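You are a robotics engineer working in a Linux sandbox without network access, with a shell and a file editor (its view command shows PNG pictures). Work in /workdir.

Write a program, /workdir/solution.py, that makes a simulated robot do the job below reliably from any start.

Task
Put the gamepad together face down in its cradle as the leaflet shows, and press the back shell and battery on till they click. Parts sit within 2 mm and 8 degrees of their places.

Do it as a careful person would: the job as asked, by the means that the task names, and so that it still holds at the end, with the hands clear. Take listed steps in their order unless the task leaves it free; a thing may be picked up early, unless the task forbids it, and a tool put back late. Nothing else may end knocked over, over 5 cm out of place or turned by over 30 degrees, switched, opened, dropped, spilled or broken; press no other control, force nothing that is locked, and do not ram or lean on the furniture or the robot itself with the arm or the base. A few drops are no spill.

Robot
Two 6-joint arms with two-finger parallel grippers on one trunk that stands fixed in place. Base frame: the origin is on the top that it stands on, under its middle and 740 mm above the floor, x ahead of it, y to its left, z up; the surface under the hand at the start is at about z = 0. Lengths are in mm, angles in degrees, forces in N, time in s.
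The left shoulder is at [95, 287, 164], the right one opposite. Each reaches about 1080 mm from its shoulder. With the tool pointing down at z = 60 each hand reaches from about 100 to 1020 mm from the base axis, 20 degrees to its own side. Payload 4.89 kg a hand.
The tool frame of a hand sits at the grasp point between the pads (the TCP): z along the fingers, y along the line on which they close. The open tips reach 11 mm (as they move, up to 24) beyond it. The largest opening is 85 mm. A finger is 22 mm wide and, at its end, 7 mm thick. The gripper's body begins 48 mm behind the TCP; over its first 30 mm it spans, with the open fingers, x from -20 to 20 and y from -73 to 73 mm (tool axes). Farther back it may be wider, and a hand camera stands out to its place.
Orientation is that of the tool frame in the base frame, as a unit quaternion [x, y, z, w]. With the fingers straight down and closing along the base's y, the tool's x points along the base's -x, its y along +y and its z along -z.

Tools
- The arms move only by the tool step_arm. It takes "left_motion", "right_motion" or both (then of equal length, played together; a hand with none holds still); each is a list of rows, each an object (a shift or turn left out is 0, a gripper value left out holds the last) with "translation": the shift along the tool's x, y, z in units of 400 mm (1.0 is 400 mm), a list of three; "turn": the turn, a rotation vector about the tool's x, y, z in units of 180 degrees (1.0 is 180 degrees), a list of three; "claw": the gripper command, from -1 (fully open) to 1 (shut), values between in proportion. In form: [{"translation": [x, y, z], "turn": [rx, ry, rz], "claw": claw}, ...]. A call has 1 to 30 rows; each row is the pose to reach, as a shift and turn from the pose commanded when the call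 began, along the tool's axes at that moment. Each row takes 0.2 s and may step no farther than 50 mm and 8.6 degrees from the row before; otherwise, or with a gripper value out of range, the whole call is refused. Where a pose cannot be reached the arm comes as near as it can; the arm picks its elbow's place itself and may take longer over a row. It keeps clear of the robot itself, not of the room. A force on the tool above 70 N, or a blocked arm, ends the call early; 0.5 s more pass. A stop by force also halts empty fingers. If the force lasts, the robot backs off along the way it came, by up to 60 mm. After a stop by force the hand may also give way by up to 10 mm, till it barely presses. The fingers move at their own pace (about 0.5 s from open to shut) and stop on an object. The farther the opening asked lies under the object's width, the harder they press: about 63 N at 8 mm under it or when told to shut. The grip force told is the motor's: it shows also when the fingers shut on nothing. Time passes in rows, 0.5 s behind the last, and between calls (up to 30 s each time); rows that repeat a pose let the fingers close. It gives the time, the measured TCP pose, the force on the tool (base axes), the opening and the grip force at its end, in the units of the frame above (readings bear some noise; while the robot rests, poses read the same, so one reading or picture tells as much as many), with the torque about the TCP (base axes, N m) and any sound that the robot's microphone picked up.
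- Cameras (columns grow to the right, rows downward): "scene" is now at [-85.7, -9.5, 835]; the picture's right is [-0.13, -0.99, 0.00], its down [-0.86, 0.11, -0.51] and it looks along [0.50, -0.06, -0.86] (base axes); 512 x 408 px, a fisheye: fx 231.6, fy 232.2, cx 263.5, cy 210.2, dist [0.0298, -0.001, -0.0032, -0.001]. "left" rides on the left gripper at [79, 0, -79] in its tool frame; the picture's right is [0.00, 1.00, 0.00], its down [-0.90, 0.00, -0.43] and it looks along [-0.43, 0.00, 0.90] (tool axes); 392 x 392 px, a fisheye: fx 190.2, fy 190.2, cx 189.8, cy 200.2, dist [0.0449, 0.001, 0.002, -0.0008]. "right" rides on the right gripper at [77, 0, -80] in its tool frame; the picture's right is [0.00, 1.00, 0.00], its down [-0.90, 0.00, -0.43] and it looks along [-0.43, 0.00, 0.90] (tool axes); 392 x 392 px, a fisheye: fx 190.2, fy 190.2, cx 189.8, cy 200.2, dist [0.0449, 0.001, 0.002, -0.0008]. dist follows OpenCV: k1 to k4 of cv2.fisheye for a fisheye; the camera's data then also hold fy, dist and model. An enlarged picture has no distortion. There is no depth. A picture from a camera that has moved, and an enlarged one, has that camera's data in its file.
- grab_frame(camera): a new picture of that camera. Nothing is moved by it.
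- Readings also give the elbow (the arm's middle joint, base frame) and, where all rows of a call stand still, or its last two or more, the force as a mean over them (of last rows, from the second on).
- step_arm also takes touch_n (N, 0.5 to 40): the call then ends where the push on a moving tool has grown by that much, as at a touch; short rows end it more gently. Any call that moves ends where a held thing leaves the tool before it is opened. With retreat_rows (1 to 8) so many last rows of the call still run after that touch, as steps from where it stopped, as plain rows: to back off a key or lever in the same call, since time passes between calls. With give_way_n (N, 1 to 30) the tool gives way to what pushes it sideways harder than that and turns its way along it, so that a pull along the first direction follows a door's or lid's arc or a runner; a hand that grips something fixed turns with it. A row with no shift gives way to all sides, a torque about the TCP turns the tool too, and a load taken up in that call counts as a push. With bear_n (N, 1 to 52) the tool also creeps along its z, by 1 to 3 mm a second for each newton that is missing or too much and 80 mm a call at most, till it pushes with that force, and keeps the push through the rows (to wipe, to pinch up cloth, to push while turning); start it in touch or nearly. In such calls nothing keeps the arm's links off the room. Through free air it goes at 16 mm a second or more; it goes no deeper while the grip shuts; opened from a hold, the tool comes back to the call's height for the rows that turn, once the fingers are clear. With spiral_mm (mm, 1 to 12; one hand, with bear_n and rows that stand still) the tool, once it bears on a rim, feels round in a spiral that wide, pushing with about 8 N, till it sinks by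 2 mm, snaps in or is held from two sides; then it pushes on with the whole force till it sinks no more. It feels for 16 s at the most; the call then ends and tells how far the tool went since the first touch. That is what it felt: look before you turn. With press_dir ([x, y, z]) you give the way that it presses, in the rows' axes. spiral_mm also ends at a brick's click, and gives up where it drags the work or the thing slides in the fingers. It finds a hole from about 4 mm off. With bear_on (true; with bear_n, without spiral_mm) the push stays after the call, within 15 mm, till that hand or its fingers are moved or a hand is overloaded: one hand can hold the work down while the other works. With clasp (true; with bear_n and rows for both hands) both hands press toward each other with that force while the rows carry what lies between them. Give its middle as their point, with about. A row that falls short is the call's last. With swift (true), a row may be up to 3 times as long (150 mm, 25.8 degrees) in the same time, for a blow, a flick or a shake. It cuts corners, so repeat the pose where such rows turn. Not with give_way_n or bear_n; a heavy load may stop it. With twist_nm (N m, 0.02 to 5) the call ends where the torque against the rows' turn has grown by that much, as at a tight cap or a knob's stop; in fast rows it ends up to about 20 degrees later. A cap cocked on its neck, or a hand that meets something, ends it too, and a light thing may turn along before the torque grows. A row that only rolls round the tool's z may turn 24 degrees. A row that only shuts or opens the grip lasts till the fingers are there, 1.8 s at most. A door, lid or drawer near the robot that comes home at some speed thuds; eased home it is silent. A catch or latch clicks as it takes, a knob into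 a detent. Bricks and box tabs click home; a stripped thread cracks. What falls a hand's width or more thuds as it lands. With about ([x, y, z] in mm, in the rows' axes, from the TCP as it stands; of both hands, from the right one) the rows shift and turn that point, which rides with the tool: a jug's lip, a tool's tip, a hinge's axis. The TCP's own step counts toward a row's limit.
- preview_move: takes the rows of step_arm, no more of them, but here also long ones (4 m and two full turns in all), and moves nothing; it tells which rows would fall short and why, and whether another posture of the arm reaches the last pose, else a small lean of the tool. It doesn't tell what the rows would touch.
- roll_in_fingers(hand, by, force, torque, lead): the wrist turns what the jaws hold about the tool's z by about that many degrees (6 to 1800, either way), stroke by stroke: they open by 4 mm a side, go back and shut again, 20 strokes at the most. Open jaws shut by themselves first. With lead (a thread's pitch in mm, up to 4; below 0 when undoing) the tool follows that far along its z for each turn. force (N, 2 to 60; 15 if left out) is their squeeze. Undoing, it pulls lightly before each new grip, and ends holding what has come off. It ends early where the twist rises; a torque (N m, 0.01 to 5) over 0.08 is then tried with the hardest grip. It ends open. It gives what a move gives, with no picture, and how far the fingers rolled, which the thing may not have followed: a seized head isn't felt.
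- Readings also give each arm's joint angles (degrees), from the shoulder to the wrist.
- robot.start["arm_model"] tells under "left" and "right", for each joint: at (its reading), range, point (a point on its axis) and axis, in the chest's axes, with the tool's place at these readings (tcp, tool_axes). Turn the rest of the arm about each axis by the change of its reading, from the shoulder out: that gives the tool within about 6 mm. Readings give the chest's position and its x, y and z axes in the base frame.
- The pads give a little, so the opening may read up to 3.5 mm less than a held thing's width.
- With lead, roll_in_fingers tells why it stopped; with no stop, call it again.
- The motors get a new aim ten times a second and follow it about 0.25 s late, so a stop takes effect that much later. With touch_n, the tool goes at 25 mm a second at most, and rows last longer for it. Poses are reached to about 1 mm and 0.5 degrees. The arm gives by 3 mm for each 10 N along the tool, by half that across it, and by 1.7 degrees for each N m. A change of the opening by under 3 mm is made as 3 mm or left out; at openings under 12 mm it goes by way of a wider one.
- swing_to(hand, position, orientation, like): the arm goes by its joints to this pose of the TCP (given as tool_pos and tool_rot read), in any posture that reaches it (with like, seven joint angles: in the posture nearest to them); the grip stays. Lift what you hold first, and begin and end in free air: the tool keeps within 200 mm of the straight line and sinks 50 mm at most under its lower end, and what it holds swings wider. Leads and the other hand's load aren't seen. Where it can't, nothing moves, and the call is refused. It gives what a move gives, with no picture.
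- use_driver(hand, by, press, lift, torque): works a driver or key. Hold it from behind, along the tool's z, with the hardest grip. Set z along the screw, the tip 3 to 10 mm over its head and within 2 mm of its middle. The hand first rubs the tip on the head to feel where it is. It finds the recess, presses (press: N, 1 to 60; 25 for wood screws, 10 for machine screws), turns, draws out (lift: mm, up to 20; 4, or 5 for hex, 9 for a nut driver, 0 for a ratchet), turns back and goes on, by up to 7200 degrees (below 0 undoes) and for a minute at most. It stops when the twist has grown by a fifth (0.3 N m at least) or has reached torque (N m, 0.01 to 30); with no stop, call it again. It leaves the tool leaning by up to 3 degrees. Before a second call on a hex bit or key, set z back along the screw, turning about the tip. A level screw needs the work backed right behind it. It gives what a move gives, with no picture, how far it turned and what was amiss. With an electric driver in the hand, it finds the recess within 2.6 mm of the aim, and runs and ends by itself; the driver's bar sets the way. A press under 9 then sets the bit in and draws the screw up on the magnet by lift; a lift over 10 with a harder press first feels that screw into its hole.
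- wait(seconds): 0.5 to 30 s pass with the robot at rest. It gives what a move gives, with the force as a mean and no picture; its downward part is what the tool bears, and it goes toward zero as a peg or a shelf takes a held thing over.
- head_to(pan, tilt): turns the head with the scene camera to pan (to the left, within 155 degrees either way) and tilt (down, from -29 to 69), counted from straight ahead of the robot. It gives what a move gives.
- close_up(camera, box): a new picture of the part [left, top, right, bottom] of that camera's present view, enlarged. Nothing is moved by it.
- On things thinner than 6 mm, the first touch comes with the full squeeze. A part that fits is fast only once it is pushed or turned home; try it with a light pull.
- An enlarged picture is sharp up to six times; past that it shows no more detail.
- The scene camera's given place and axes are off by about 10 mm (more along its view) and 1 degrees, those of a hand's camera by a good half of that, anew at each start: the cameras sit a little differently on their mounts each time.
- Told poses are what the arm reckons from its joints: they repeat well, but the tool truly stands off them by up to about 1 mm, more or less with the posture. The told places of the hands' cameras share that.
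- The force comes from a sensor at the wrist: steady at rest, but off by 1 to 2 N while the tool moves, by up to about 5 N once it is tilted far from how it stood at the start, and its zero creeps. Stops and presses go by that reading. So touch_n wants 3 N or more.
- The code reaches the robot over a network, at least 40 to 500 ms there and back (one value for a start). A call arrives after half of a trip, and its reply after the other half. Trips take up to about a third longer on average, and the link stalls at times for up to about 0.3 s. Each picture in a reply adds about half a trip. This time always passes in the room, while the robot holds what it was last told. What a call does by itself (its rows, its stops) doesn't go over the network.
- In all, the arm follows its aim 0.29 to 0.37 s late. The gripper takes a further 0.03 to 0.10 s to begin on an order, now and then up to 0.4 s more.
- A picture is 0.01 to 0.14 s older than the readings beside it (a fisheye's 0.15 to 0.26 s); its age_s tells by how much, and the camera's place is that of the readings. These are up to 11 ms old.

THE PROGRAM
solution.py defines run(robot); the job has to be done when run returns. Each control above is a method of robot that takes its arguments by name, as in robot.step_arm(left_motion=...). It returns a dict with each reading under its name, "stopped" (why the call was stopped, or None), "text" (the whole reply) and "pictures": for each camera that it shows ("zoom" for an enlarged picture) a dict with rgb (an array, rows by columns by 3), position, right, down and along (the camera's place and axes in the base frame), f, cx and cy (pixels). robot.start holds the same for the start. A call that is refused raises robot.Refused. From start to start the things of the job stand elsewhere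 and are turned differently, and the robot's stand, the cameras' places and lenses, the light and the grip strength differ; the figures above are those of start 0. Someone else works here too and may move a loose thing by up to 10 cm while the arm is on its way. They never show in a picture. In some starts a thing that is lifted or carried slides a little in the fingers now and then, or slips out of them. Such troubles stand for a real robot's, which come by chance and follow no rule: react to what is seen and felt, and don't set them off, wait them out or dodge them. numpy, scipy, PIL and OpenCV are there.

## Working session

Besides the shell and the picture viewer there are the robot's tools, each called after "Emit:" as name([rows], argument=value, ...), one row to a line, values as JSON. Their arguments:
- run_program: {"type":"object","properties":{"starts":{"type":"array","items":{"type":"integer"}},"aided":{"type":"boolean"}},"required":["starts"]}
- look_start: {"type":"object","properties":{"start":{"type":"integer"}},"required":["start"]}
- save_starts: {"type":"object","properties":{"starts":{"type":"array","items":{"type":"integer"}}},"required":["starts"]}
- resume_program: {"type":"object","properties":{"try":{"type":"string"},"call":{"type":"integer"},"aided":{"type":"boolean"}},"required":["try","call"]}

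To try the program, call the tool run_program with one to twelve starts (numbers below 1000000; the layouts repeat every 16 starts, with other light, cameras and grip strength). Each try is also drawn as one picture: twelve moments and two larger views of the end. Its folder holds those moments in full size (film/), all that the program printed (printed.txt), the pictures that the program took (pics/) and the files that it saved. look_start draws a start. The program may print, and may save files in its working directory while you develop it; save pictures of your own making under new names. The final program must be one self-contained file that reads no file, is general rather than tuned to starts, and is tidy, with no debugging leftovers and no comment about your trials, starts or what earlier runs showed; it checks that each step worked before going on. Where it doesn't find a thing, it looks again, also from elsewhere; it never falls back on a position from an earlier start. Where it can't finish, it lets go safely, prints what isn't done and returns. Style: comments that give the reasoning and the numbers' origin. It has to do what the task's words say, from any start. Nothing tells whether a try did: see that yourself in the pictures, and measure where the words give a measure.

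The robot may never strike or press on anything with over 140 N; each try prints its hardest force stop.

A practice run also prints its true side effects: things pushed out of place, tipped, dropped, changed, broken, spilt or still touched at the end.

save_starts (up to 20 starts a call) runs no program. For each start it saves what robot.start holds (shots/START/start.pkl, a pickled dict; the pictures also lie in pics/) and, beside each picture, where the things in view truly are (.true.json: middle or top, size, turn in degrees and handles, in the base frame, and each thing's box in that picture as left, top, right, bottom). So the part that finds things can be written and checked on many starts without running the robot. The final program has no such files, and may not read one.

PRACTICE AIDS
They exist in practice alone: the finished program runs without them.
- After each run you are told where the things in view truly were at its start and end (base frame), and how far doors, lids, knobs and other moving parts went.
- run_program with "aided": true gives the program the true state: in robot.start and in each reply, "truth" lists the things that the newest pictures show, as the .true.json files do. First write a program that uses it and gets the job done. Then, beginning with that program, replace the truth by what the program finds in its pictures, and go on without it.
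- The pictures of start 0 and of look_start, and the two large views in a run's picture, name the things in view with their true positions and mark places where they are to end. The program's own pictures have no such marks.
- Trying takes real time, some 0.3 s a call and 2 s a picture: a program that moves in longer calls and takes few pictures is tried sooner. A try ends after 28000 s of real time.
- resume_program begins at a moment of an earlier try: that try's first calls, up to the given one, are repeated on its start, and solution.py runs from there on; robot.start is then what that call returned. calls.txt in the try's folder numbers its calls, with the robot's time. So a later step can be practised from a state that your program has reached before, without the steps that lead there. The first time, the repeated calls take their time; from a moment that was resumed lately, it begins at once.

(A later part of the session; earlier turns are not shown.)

Emit:
run_program(starts=[3,4,5,6,11,12])

```text
start 3: the program ran to its end; ended at 1922 s after 2537 calls; force stops 0; side effects: none; picture: runs/036_start3/film.png
truly, at the start (base frame, mm): gamepad face shell middle [390.0, 295.0, 26.0], turned -90.0 degrees; cross key middle [128.0, 259.0, 6.0], turned 19.0 degrees; orange gamepad button middle [225.0, 357.0, 16.0], turned 26.0 degrees; green gamepad button middle [106.0, 98.0, 6.0], turned -147.0 degrees; pink gamepad button middle [254.0, 311.0, 16.0], turned -140.0 degrees; blue gamepad button middle [81.0, 296.0, 6.0], turned -139.0 degrees; white gamepad button middle [265.0, 204.0, 16.0], turned -40.0 degrees; menu key strip middle [228.0, 406.0, 5.0], turned 117.0 degrees; shoulder key middle [318.0, 206.0, 15.0], turned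 177.0 degrees; shoulder key middle [12.0, 283.0, 5.0], turned -20.0 degrees; small vibration motor middle [166.0, 150.0, 9.0], turned -78.0 degrees; small vibration motor middle [215.0, 301.0, 19.0], turned 50.0 degrees; rubber contact pad middle [228.0, -45.0, 21.0], turned -90.0 degrees; rubber contact pad middle [228.0, -110.0, 21.0], turned -90.0 degrees; gamepad circuit board middle [300.0, -110.0, 23.0], turned -90.0 degrees; gamepad back shell middle [421.0, -74.0, 19.0], turned 96.0 degrees
truly, at the end (base frame, mm): gamepad face shell middle [255.0, 90.0, 33.0], turned -90.0 degrees; cross key middle [128.0, 259.0, 6.0], turned 19.0 degrees; orange gamepad button middle [274.0, 139.0, 26.0], turned -171.0 degrees; green gamepad button middle [261.0, 151.0, 26.0], turned -31.0 degrees; pink gamepad button middle [249.0, 138.0, 26.0], turned -169.0 degrees; white gamepad button middle [274.0, 91.0, 26.0], turned 108.0 degrees; menu key strip middle [224.0, 409.0, 6.0], turned 143.0 degrees; shoulder key middle [318.0, 206.0, 15.0], turned 177.0 degrees; shoulder key middle [12.0, 283.0, 5.0], turned -20.0 degrees; small vibration motor middle [166.0, 150.0, 9.0], turned -78.0 degrees; small vibration motor middle [215.0, 301.0, 19.0], turned 50.0 degrees; rubber contact pad middle [228.0, -45.0, 21.0], turned -90.0 degrees; gamepad circuit board middle [300.0, -110.0, 23.0], turned -90.0 degrees; gamepad back shell middle [421.0, -74.0, 19.0], turned 96.0 degrees; clip-on battery middle [436.0, 172.0, 17.0], turned 43.0 degrees; duster middle [299.0, 535.0, 23.0], its own corners [[287.0, 623.0, 25.0], [280.0, 537.0, 5.0], [260.0, 479.0, 10.0], [378.0, 536.0, 6.0]], 19% lying open
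green button: stopped in row 7 (right hand): the held thing left the tool; the commanded pose is now the measured one
green button: stopped in row 7 (right hand): the held thing left the tool; the commanded pose is now the measured one
green button: stopped in row 13 (right hand): the held thing left the tool; the commanded pose is now the measured one
menu strip: there is no way to grip the menu strip
menu strip: there is no way to grip the menu strip
Stopped: the menu strip is not to be found. Not done: menu strip, cross key, motor, motor, shoulder key, shoulder key, contact pad, contact pad, circuit board, back shell, battery.
The hand could not withdraw: no way for the right arm.

start 4: the program ran to its end; ended at 2058 s after 1373 calls; force stops 0; side effects: none; picture: runs/036_start4/film.png
truly, at the start (base frame, mm): gamepad face shell middle [390.0, 295.0, 26.0], turned -90.0 degrees; cross key middle [237.0, 223.0, 16.0], turned -122.0 degrees; orange gamepad button middle [140.0, 121.0, 6.0], turned 73.0 degrees; green gamepad button middle [233.0, 401.0, 7.0], turned 167.0 degrees; pink gamepad button middle [364.0, 404.0, 6.0], turned -15.0 degrees; blue gamepad button middle [132.0, 197.0, 6.0], turned -100.0 degrees; shoulder key middle [271.0, 352.0, 15.0], turned -90.0 degrees; small vibration motor middle [165.0, 315.0, 9.0], turned -92.0 degrees; small vibration motor middle [176.0, 275.0, 9.0], turned 83.0 degrees; rubber contact pad middle [228.0, -45.0, 21.0], turned -90.0 degrees; rubber contact pad middle [228.0, -110.0, 21.0], turned -90.0 degrees; gamepad circuit board middle [300.0, -110.0, 23.0], turned -90.0 degrees; gamepad back shell middle [395.0, -110.0, 19.0], turned -90.0 degrees; clip-on battery middle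 [422.0, 35.0, 17.0], turned 82.0 degrees; gamepad leaflet middle [614.0, 75.0, 133.0], turned -90.0 degrees; duster middle [299.0, 535.0, 23.0], its own corners [[287.0, 623.0, 25.0], [280.0, 537.0, 5.0], [260.0, 479.0, 10.0], [378.0, 536.0, 6.0]], 19% lying open
truly, at the end (base frame, mm): gamepad face shell middle [255.0, 91.0, 33.0], turned -90.0 degrees; cross key middle [261.0, 43.0, 26.0], turned 0.0 degrees; orange gamepad button middle [274.0, 139.0, 26.0], turned -153.0 degrees; green gamepad button middle [262.0, 151.0, 26.0], turned -86.0 degrees; pink gamepad button middle [249.0, 139.0, 26.0], turned 168.0 degrees; blue gamepad button middle [262.0, 126.0, 26.0], turned -55.0 degrees; white gamepad button middle [274.0, 91.0, 26.0], turned 28.0 degrees; menu key strip middle [252.0, 91.0, 27.0], turned -90.0 degrees; shoulder key middle [68.0, 129.0, 5.0], turned 96.0 degrees; shoulder key middle [271.0, 352.0, 15.0], turned -90.0 degrees; small vibration motor middle [230.0, 144.0, 34.0], turned -32.0 degrees; small vibration motor middle [57.0, 4.0, 7.0], turned -114.0 degrees; rubber contact pad middle [228.0, -45.0, 21.0], turned -90.0 degrees; rubber contact pad middle [228.0, -110.0, 21.0], turned -90.0 degrees; gamepad circuit board middle [300.0, -110.0, 23.0], turned -90.0 degrees; gamepad back shell middle [395.0, -110.0, 19.0], turned -90.0 degrees
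white button: stopped in row 17 (right hand): the held thing left the tool; the commanded pose is now the measured one
menu strip: the fingers met something beside the menu strip
menu strip: the fingers met something beside the menu strip
menu strip: stopped in row 9 (right hand): the held thing left the tool; the commanded pose is now the measured one
cross key: as the cross key is turned, the fingers would meet the pins round its seat
motor: stopped in row 7 (right hand): the held thing left the tool; the commanded pose is now the measured one
Stopped: the motor is not to be found. Not done: motor, shoulder key, shoulder key, contact pad, contact pad, circuit board, back shell, battery.
The hand could not withdraw: no way for the right arm.

start 5: the program ran to its end; ended at 2302 s after 1286 calls; force stops 0; side effects: none; picture: runs/036_start5/film.png
truly, at the start (base frame, mm): gamepad face shell middle [390.0, 195.0, 26.0], turned -90.0 degrees; cross key middle [140.0, -83.0, 6.0], turned 143.0 degrees; orange gamepad button middle [236.0, 299.0, 7.0], turned -167.0 degrees; blue gamepad button middle [277.0, 315.0, 6.0], turned 2.0 degrees; white gamepad button middle [267.0, 189.0, 16.0], turned -114.0 degrees; shoulder key middle [317.0, 127.0, 15.0], turned -103.0 degrees; small vibration motor middle [169.0, 210.0, 7.0], turned -88.0 degrees; small vibration motor middle [234.0, 224.0, 19.0], turned 55.0 degrees; rubber contact pad middle [228.0, -145.0, 21.0], turned -90.0 degrees; rubber contact pad middle [228.0, -210.0, 21.0], turned -90.0 degrees; gamepad circuit board middle [300.0, -210.0, 23.0], turned -90.0 degrees; gamepad back shell middle [395.0, -210.0, 19.0], turned -90.0 degrees; clip-on battery middle [374.0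, 70.0, 17.0], turned -83.0 degrees; gamepad leaflet middle [585.0, 11.0, 133.0], turned -86.0 degrees; fuses case middle [667.0, 342.0, 32.0], turned -92.0 degrees; springs case middle [660.0, 510.0, 32.0], turned -87.0 degrees
truly, at the end (base frame, mm): gamepad face shell middle [256.0, -10.0, 33.0], turned -90.0 degrees; orange gamepad button middle [274.0, 38.0, 26.0], turned -137.0 degrees; blue gamepad button middle [262.0, 25.0, 26.0], turned -101.0 degrees; white gamepad button middle [274.0, -10.0, 26.0], turned 59.0 degrees; shoulder key middle [293.0, 30.0, 30.0], turned -90.0 degrees; shoulder key middle [293.0, -50.0, 30.0], turned -89.0 degrees; small vibration motor middle [229.0, 43.0, 34.0], turned -133.0 degrees; gamepad circuit board middle [263.0, -10.0, 41.0], turned -90.0 degrees; gamepad back shell middle [256.0, -10.0, 42.0], turned -90.0 degrees; clip-on battery middle [268.0, -10.0, 55.0], turned -90.0 degrees; gamepad cradle middle [255.0, -10.0, 20.0], turned -90.0 degrees; gamepad kit board middle [320.0, -10.0, 10.0], turned -90.0 degrees; gamepad leaflet middle [610.0, 11.0, 133.0], turned -82.0 degrees
green button: the fingers met something beside the green button
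orange button: the orange button is no longer where it was seen
orange button: the orange button is no longer where it was seen
cross key: as the cross key is turned, the fingers would meet the pins round its seat
shoulder key: stopped in row 7 (right hand): the held thing left the tool; the commanded pose is now the measured one
contact pad: the contact pad is not held as meant
battery: the battery does not go in
battery: the battery does not go in
The gamepad is put together; the back shell and the battery have clicked.

start 6: the program crashed; ended at 168 s after 77 calls; force stops 0; side effects: none; picture: runs/036_start6/film.png
truly, at the start (base frame, mm): gamepad face shell middle [432.0, 109.0, 23.0], turned -95.0 degrees; cross key middle [58.0, -110.0, 6.0], turned 174.0 degrees; orange gamepad button middle [190.0, 228.0, 6.0], turned 105.0 degrees; green gamepad button middle [352.0, 116.0, 16.0], turned -127.0 degrees; pink gamepad button middle [218.0, 128.0, 16.0], turned 88.0 degrees; white gamepad button middle [338.0, 184.0, 16.0], turned -170.0 degrees; menu key strip middle [295.0, 138.0, 16.0], turned 98.0 degrees; shoulder key middle [277.0, 205.0, 5.0], turned -166.0 degrees; small vibration motor middle [169.0, 153.0, 9.0], turned 139.0 degrees; small vibration motor middle [264.0, 154.0, 19.0], turned 110.0 degrees; rubber contact pad middle [228.0, -245.0, 21.0], turned -90.0 degrees; rubber contact pad middle [228.0, -310.0, 21.0], turned -90.0 degrees; gamepad circuit board middle [300.0, -310.0, 23.0], turned -90.0 degrees; gamepad back shell middle [395.0, -310.0, 19.0], turned -90.0 degrees; clip-on battery middle [442.0, -85.0, 17.0], turned -173.0 degrees; fuses case middle [667.0, 242.0, 32.0], turned -92.0 degrees
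truly, at the end (base frame, mm): gamepad face shell middle [432.0, 109.0, 23.0], turned -95.0 degrees; cross key middle [58.0, -110.0, 6.0], turned 174.0 degrees; orange gamepad button middle [190.0, 228.0, 6.0], turned 105.0 degrees; green gamepad button middle [352.0, 116.0, 16.0], turned -127.0 degrees; pink gamepad button middle [218.0, 128.0, 16.0], turned 88.0 degrees; blue gamepad button middle [115.0, 51.0, 6.0], turned 175.0 degrees; white gamepad button middle [338.0, 184.0, 16.0], turned -170.0 degrees; menu key strip middle [295.0, 138.0, 16.0], turned 98.0 degrees; shoulder key middle [277.0, 205.0, 5.0], turned -166.0 degrees; shoulder key middle [56.0, 96.0, 5.0], turned -133.0 degrees; small vibration motor middle [169.0, 153.0, 9.0], turned 139.0 degrees; small vibration motor middle [264.0, 154.0, 19.0], turned 110.0 degrees; rubber contact pad middle [228.0, -245.0, 21.0], turned -90.0 degrees; rubber contact pad middle [228.0, -310.0, 21.0], turned -90.0 degrees; gamepad circuit board middle [300.0, -310.0, 23.0], turned -90.0 degrees; gamepad back shell middle [395.0, -310.0, 19.0], turned -90.0 degrees
solution.py:258: RuntimeWarning: invalid value encountered in sqrt
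  return np.sqrt(57.15 ** 2 - (opening / 2 - 5.3) ** 2) - 32.3
Traceback (most recent call last):
  File "solution.py", line 2222, in run
    fitter.fit(kind, seat)
    ~~~~~~~~~~^^^^^^^^^^^^
  File "solution.py", line 2164, in fit
    done = self.bring(kind, seat)
  File "solution.py", line 2141, in bring
    self.rearrange(kind, sighting)
    ~~~~~~~~~~~~~~^^^^^^^^^^^^^^^^
  File "solution.py", line 2083, in rearrange
    self.drag(kind, sighting)
    ~~~~~~~~~^^^^^^^^^^^^^^^^
  File "solution.py", line 2088, in drag
    move = roomier(kind, sighting, Terrain(middle, self.bench.things()))
  File "solution.py", line 1686, in roomier
    fingers = hand_skin(width, width + PICK_GAPE)
  File "solution.py", line 1584, in hand_skin
    points.append(box_skin(low, high, 7 if high[2] > -40 else 12))
                  ~~~~~~~~^^^^^^^^^^^^^^^^^^^^^^^^^^^^^^^^^^^^^^^
  File "solution.py", line 1573, in box_skin
    axes = [np.linspace(a, b, int(np.ceil((b - a) / spacing)) + 1) for a, b in zip(low, high)]
                              ~~~^^^^^^^^^^^^^^^^^^^^^^^^^^^^
ValueError: cannot convert float NaN to integer

start 11: the program ran to its end; ended at 1498 s after 967 calls; force stops 0; side effects: none; picture: runs/036_start11/film.png
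truly, at the start (base frame, mm): gamepad face shell middle [402.0, 126.0, 26.0], turned -79.0 degrees; cross key middle [240.0, 209.0, 16.0], turned -97.0 degrees; orange gamepad button middle [121.0, -68.0, 6.0], turned -82.0 degrees; green gamepad button middle [118.0, 115.0, 6.0], turned 48.0 degrees; pink gamepad button middle [341.0, 268.0, 6.0], turned -57.0 degrees; blue gamepad button middle [176.0, 88.0, 6.0], turned 158.0 degrees; white gamepad button middle [300.0, 70.0, 16.0], turned 65.0 degrees; menu key strip middle [117.0, 214.0, 6.0], turned 104.0 degrees; shoulder key middle [201.0, 264.0, 5.0], turned 30.0 degrees; shoulder key middle [179.0, 215.0, 11.0], turned -2.0 degrees; small vibration motor middle [340.0, 228.0, 19.0], turned -178.0 degrees; small vibration motor middle [155.0, 279.0, 9.0], turned -6.0 degrees; rubber contact pad middle [228.0, -195.0, 21.0], turned -90.0 degrees; rubber contact pad middle [228.0, -260.0, 21.0], turned -90.0 degrees; gamepad circuit board middle [300.0, -260.0, 23.0], turned -90.0 degrees; gamepad back shell middle [395.0, -260.0, 19.0], turned -90.0 degrees
truly, at the end (base frame, mm): gamepad face shell middle [256.0, -60.0, 33.0], turned -90.0 degrees; cross key middle [262.0, -107.0, 26.0], turned 89.0 degrees; orange gamepad button middle [274.0, -11.0, 26.0], turned -7.0 degrees; green gamepad button middle [262.0, 1.0, 26.0], turned -29.0 degrees; pink gamepad button middle [250.0, -12.0, 26.0], turned 125.0 degrees; blue gamepad button middle [262.0, -24.0, 26.0], turned 171.0 degrees; white gamepad button middle [274.0, -59.0, 26.0], turned -114.0 degrees; menu key strip middle [253.0, -59.0, 27.0], turned 90.0 degrees; shoulder key middle [293.0, -19.0, 30.0], turned -90.0 degrees; shoulder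 key middle [293.0, -99.0, 30.0], turned -91.0 degrees; small vibration motor middle [230.0, -7.0, 34.0], turned -104.0 degrees; small vibration motor middle [230.0, -112.0, 34.0], turned -96.0 degrees; rubber contact pad middle [262.0, -107.0, 35.0], turned -90.0 degrees; rubber contact pad middle [262.0, -11.0, 35.0], turned 1.0 degrees; gamepad circuit board middle [263.0, -59.0, 41.0], turned -90.0 degrees; gamepad back shell middle [256.0, -60.0, 42.0], turned -90.0 degrees
contact pad: the fingers met something beside the contact pad
contact pad: the fingers met something beside the contact pad
contact pad: the fingers met something beside the contact pad
contact pad: the fingers met something beside the contact pad
contact pad: the fingers met something beside the contact pad
contact pad: the fingers met something beside the contact pad
contact pad: the fingers met something beside the contact pad
contact pad: the fingers met something beside the contact pad
The gamepad is put together; the back shell and the battery have clicked.

start 12: the program ran to its end; ended at 826 s after 511 calls; force stops 0; side effects: none; picture: runs/036_start12/film.png
truly, at the start (base frame, mm): gamepad face shell middle [390.0, 195.0, 26.0], turned -90.0 degrees; green gamepad button middle [289.0, 255.0, 16.0], turned -98.0 degrees; shoulder key middle [361.0, 307.0, 9.0], turned -101.0 degrees; small vibration motor middle [263.0, 312.0, 7.0], turned 1.0 degrees; small vibration motor middle [216.0, 138.0, 19.0], turned -55.0 degrees; rubber contact pad middle [228.0, -145.0, 21.0], turned -90.0 degrees; rubber contact pad middle [228.0, -210.0, 21.0], turned -90.0 degrees; gamepad circuit board middle [300.0, -210.0, 23.0], turned -90.0 degrees; gamepad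 back shell middle [395.0, -210.0, 19.0], turned -90.0 degrees; clip-on battery middle [392.0, 31.0, 17.0], turned -86.0 degrees; gamepad leaflet middle [599.0, -105.0, 133.0], turned -86.0 degrees; springs case middle [660.0, 510.0, 32.0], turned -87.0 degrees; fuses case middle [667.0, 342.0, 32.0], turned -92.0 degrees; gamepad kit board middle [320.0, -10.0, 10.0], turned -90.0 degrees; gamepad cradle middle [255.0, -10.0, 20.0], turned -90.0 degrees; duster middle [299.0, 435.0, 23.0], its own corners [[287.0, 523.0, 25.0], [280.0, 437.0, 5.0], [260.0, 379.0, 10.0], [378.0, 436.0, 6.0]], 19% lying open
truly, at the end (base frame, mm): gamepad face shell middle [256.0, -9.0, 33.0], turned -90.0 degrees; cross key middle [118.0, 284.0, 6.0], turned 53.0 degrees; orange gamepad button middle [274.0, 39.0, 26.0], turned 117.0 degrees; green gamepad button middle [261.0, 52.0, 26.0], turned 176.0 degrees; pink gamepad button middle [251.0, 39.0, 34.0], turned 147.0 degrees; blue gamepad button middle [261.0, 26.0, 26.0], turned 77.0 degrees; white gamepad button middle [273.0, -9.0, 26.0], turned -174.0 degrees; menu key strip middle [113.0, 229.0, 6.0], turned -18.0 degrees; shoulder key middle [361.0, 307.0, 9.0], turned -101.0 degrees; shoulder key middle [110.0, 76.0, 5.0], turned 1.0 degrees; small vibration motor middle [263.0, 312.0, 7.0], turned 1.0 degrees; small vibration motor middle [216.0, 138.0, 19.0], turned -55.0 degrees; rubber contact pad middle [228.0, -145.0, 21.0], turned -90.0 degrees; rubber contact pad middle [228.0, -210.0, 21.0], turned -90.0 degrees; gamepad circuit board middle [300.0, -210.0, 23.0], turned -90.0 degrees; gamepad back shell middle [395.0, -210.0, 19.0], turned -90.0 degrees
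white button: stopped in row 4 (right hand): the held thing left the tool; the commanded pose is now the measured one
blue button: the blue button is not held as meant
pink button: stopped in row 4 (right hand): the held thing left the tool; the commanded pose is now the measured one
pink button: there is no way to grip the pink button
pink button: there is no way to grip the pink button
pink button: there is no way to grip the pink button
pink button: there is no way to grip the pink button
pink button: there is no way to grip the pink button
pink button: there is no way to grip the pink button
pink button: there is no way to grip the pink button
pink button: there is no way to grip the pink button
Stopped: the pink button could not be put in. Not done: pink button, menu strip, cross key, motor, motor, shoulder key, shoulder key, contact pad, contact pad, circuit board, back shell, battery.
```

```bash
cd /workdir; for s in 3 4 5 12; do echo "== $s"; grep -B5 "STOP.*left the tool\|\] hold " runs/036_start$s/log.txt | grep -v "share\|^--" | sed 's/stopped in row/row/; s/(right hand): the held thing left the tool; the commanded pose is now the measured one//' | cut -c1-140; done
```

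```text
== 3
[ 228] chose cost 6.6 w 14 lean 0/0 yaw 180/-0 refused 0 [ 0.   0.  28.3]
[ 234] down [ 0.21 -0.37 -0.17] 0.14 [ 0.6 -0.2  0.6] None
[ 235] closed 13.4 18.5 [ 0.5 -0.2  0.4]
[ 237] STOP row 7  [105.7, 97.9, 75.2] y0.5 t179.9
[ 311] chose cost 7.0 w 14 lean 51/30 yaw -178/0 refused 0 [-3.   0.  26.5]
[ 321] down [0.38 0.06 0.56] 0.30 [0.8 0.5 0.6] None
[ 325] closed 13.4 17.8 [1.6 0.1 1.1]
[ 336] STOP row 7  [229.7, 255.1, 100.0] y-169.2 t154.8
[ 352] chose cost 7.0 w 14 lean 51/30 yaw -163/0 refused 0 [-3.   0.  26.5]
[ 359] down [0.55 0.13 0.01] 0.27 [1.3 0.6 0.7] None
[ 361] closed 14.1 16.7 [1.1 0.8 0.7]
[ 368] STOP row 13  [219.5, 252.9, 99.9] y-62.2 t161.3
== 4
[ 361] chose cost 4.5 w 14 lean 0/0 yaw 180/-90 refused 0 [ 0.   0.  25.8]
[ 365] down [ 0.47 -0.06  0.13] 0.28 [0.  0.4 0.4] None
[ 367] closed 13.7 17.3 [-0.1  0.7  0.4]
[ 372] STOP row 17  [125.0, 177.8, 99.9] y-114.2 t179.4
[ 850] chose cost 5.0 w 32 lean 17/16 yaw 73/0 refused 0 [-3.6 -0.  27. ]
[ 856] down [-0.35 -0.24 -0.34] 0.44 [-0.2  0.2  0.8] None
[ 857] closed 31.9 10.8 [-0.3  0.   0.5]
[ 862] STOP row 9  [199.7, 119.6, 100.1] y-161.0 t163.7
[1383] chose cost 2.2 w 15 lean 0/0 yaw 180/135 refused 0 [ 0.   0.  23.8]
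[1389] down [-0.06 -0.02 -0.38] 0.13 [-0.2  1.2  1.2] None
[1390] closed 14.8 19.7 [-0.1  1.2  1.2]
[1396] STOP row 7  [225.9, 75.2, 99.5] y-37.8 t179.8
== 5
[1372] chose cost 3.8 w 36 lean 0/0 yaw 92/-0 refused 0 [-0.7 -0.  24.2]
[1380] down [ 0.02 -0.17 -0.27] 0.31 [0.  0.  0.5] None
[1381] closed 35.9 17.5 [-0.1  0.1  0.6]
[1383] STOP row 7  [117.7, 85.6, 68.4] y-87.6 t179.7
[1587] chose cost 5.8 w 42 lean 0/0 yaw -180/-0 refused 0 [-3.   0.  19.3]
[1593] down [ 0.15 -0.38 -0.14] 0.25 [ 0.3 -0.2  0.8] None
[1597] closed 37.2 9.6 [ 0.1 -0.4  1.1]
[1597] hold 37.2 9.6
== 12
[ 272] chose cost 6.6 w 14 lean 0/0 yaw -90/-90 refused 0 [ 0.   0.  28.3]
[ 276] down [ 0.34 -0.36  0.03] 0.32 [ 0.2  0.  -0.1] None
[ 278] closed 13.5 16.8 [ 0.4 -0.1 -0.2]
[ 281] STOP row 4  [268.0, 115.3, 100.4] y90.3 t179.6
[ 461] chose cost 3.0 w 14 lean 0/0 yaw 165/180 refused 0 [ 7.5  0.  25.8]
[ 466] down [-0.03  0.24  0.03] 0.24 [ 0.3 -0.2 -0.1] None
[ 467] closed 10.8 0.1 [-0.1 -0.4  0. ]
[ 467] hold 10.8 0.1
[ 608] chose cost 4.6 w 14 lean 0/0 yaw 60/-90 refused 0 [ 0.   0.  27.3]
[ 613] down [-0.3   0.23 -0.37] 0.18 [-0.1 -0.3 -0.4] None
[ 614] closed 13.5 17.6 [-0.2  0.  -0.4]
[ 625] STOP row 4  [248.7, 38.1, 82.5] y89.8 t179.7
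```

```bash
cd /workdir && ls && wc -l src/*
```

```text
C6.pkl
C7.pkl
__pycache__
build.sh
cal0.py
cal2.npy
dev.py
e1.py
e2.py
ed.py
from.sh
lastpics.py
lib0.py
m1.py
mk.sh
o1.txt
o2.txt
pics
rank.pkl
runs
shots
solution.py
src
start0
stats.py
t1.py
t10.py
t11.py
t12.py
t13.py
t14.py
t15.py
t16.py
t17.py
t18.py
t19.py
t2.py
t20.py
t21.py
t22.py
t23.py
t24.py
t25.py
t3.py
t30.py
t31.py
t32.py
t33.py
t34.py
t35.py
t36.py
t37.py
t38.py
t39.py
t4.py
t5.py
t6.py
t7.py
t8.py
t9.py
t_collect.py
t_from.py
t_hand.py
t_look.py
t_pad.py
t_press.py
t_reach.py
t_run.py
t_x.py
v
vis0.py
   226 src/a_geometry.py
    27 src/aa_debug.py
   200 src/b_parts.py
   411 src/c_vision.py
   396 src/d_arm.py
   299 src/e_bench.py
   143 src/f_grasp.py
   490 src/g_work.py
    41 src/z_run.py
  2233 total
```

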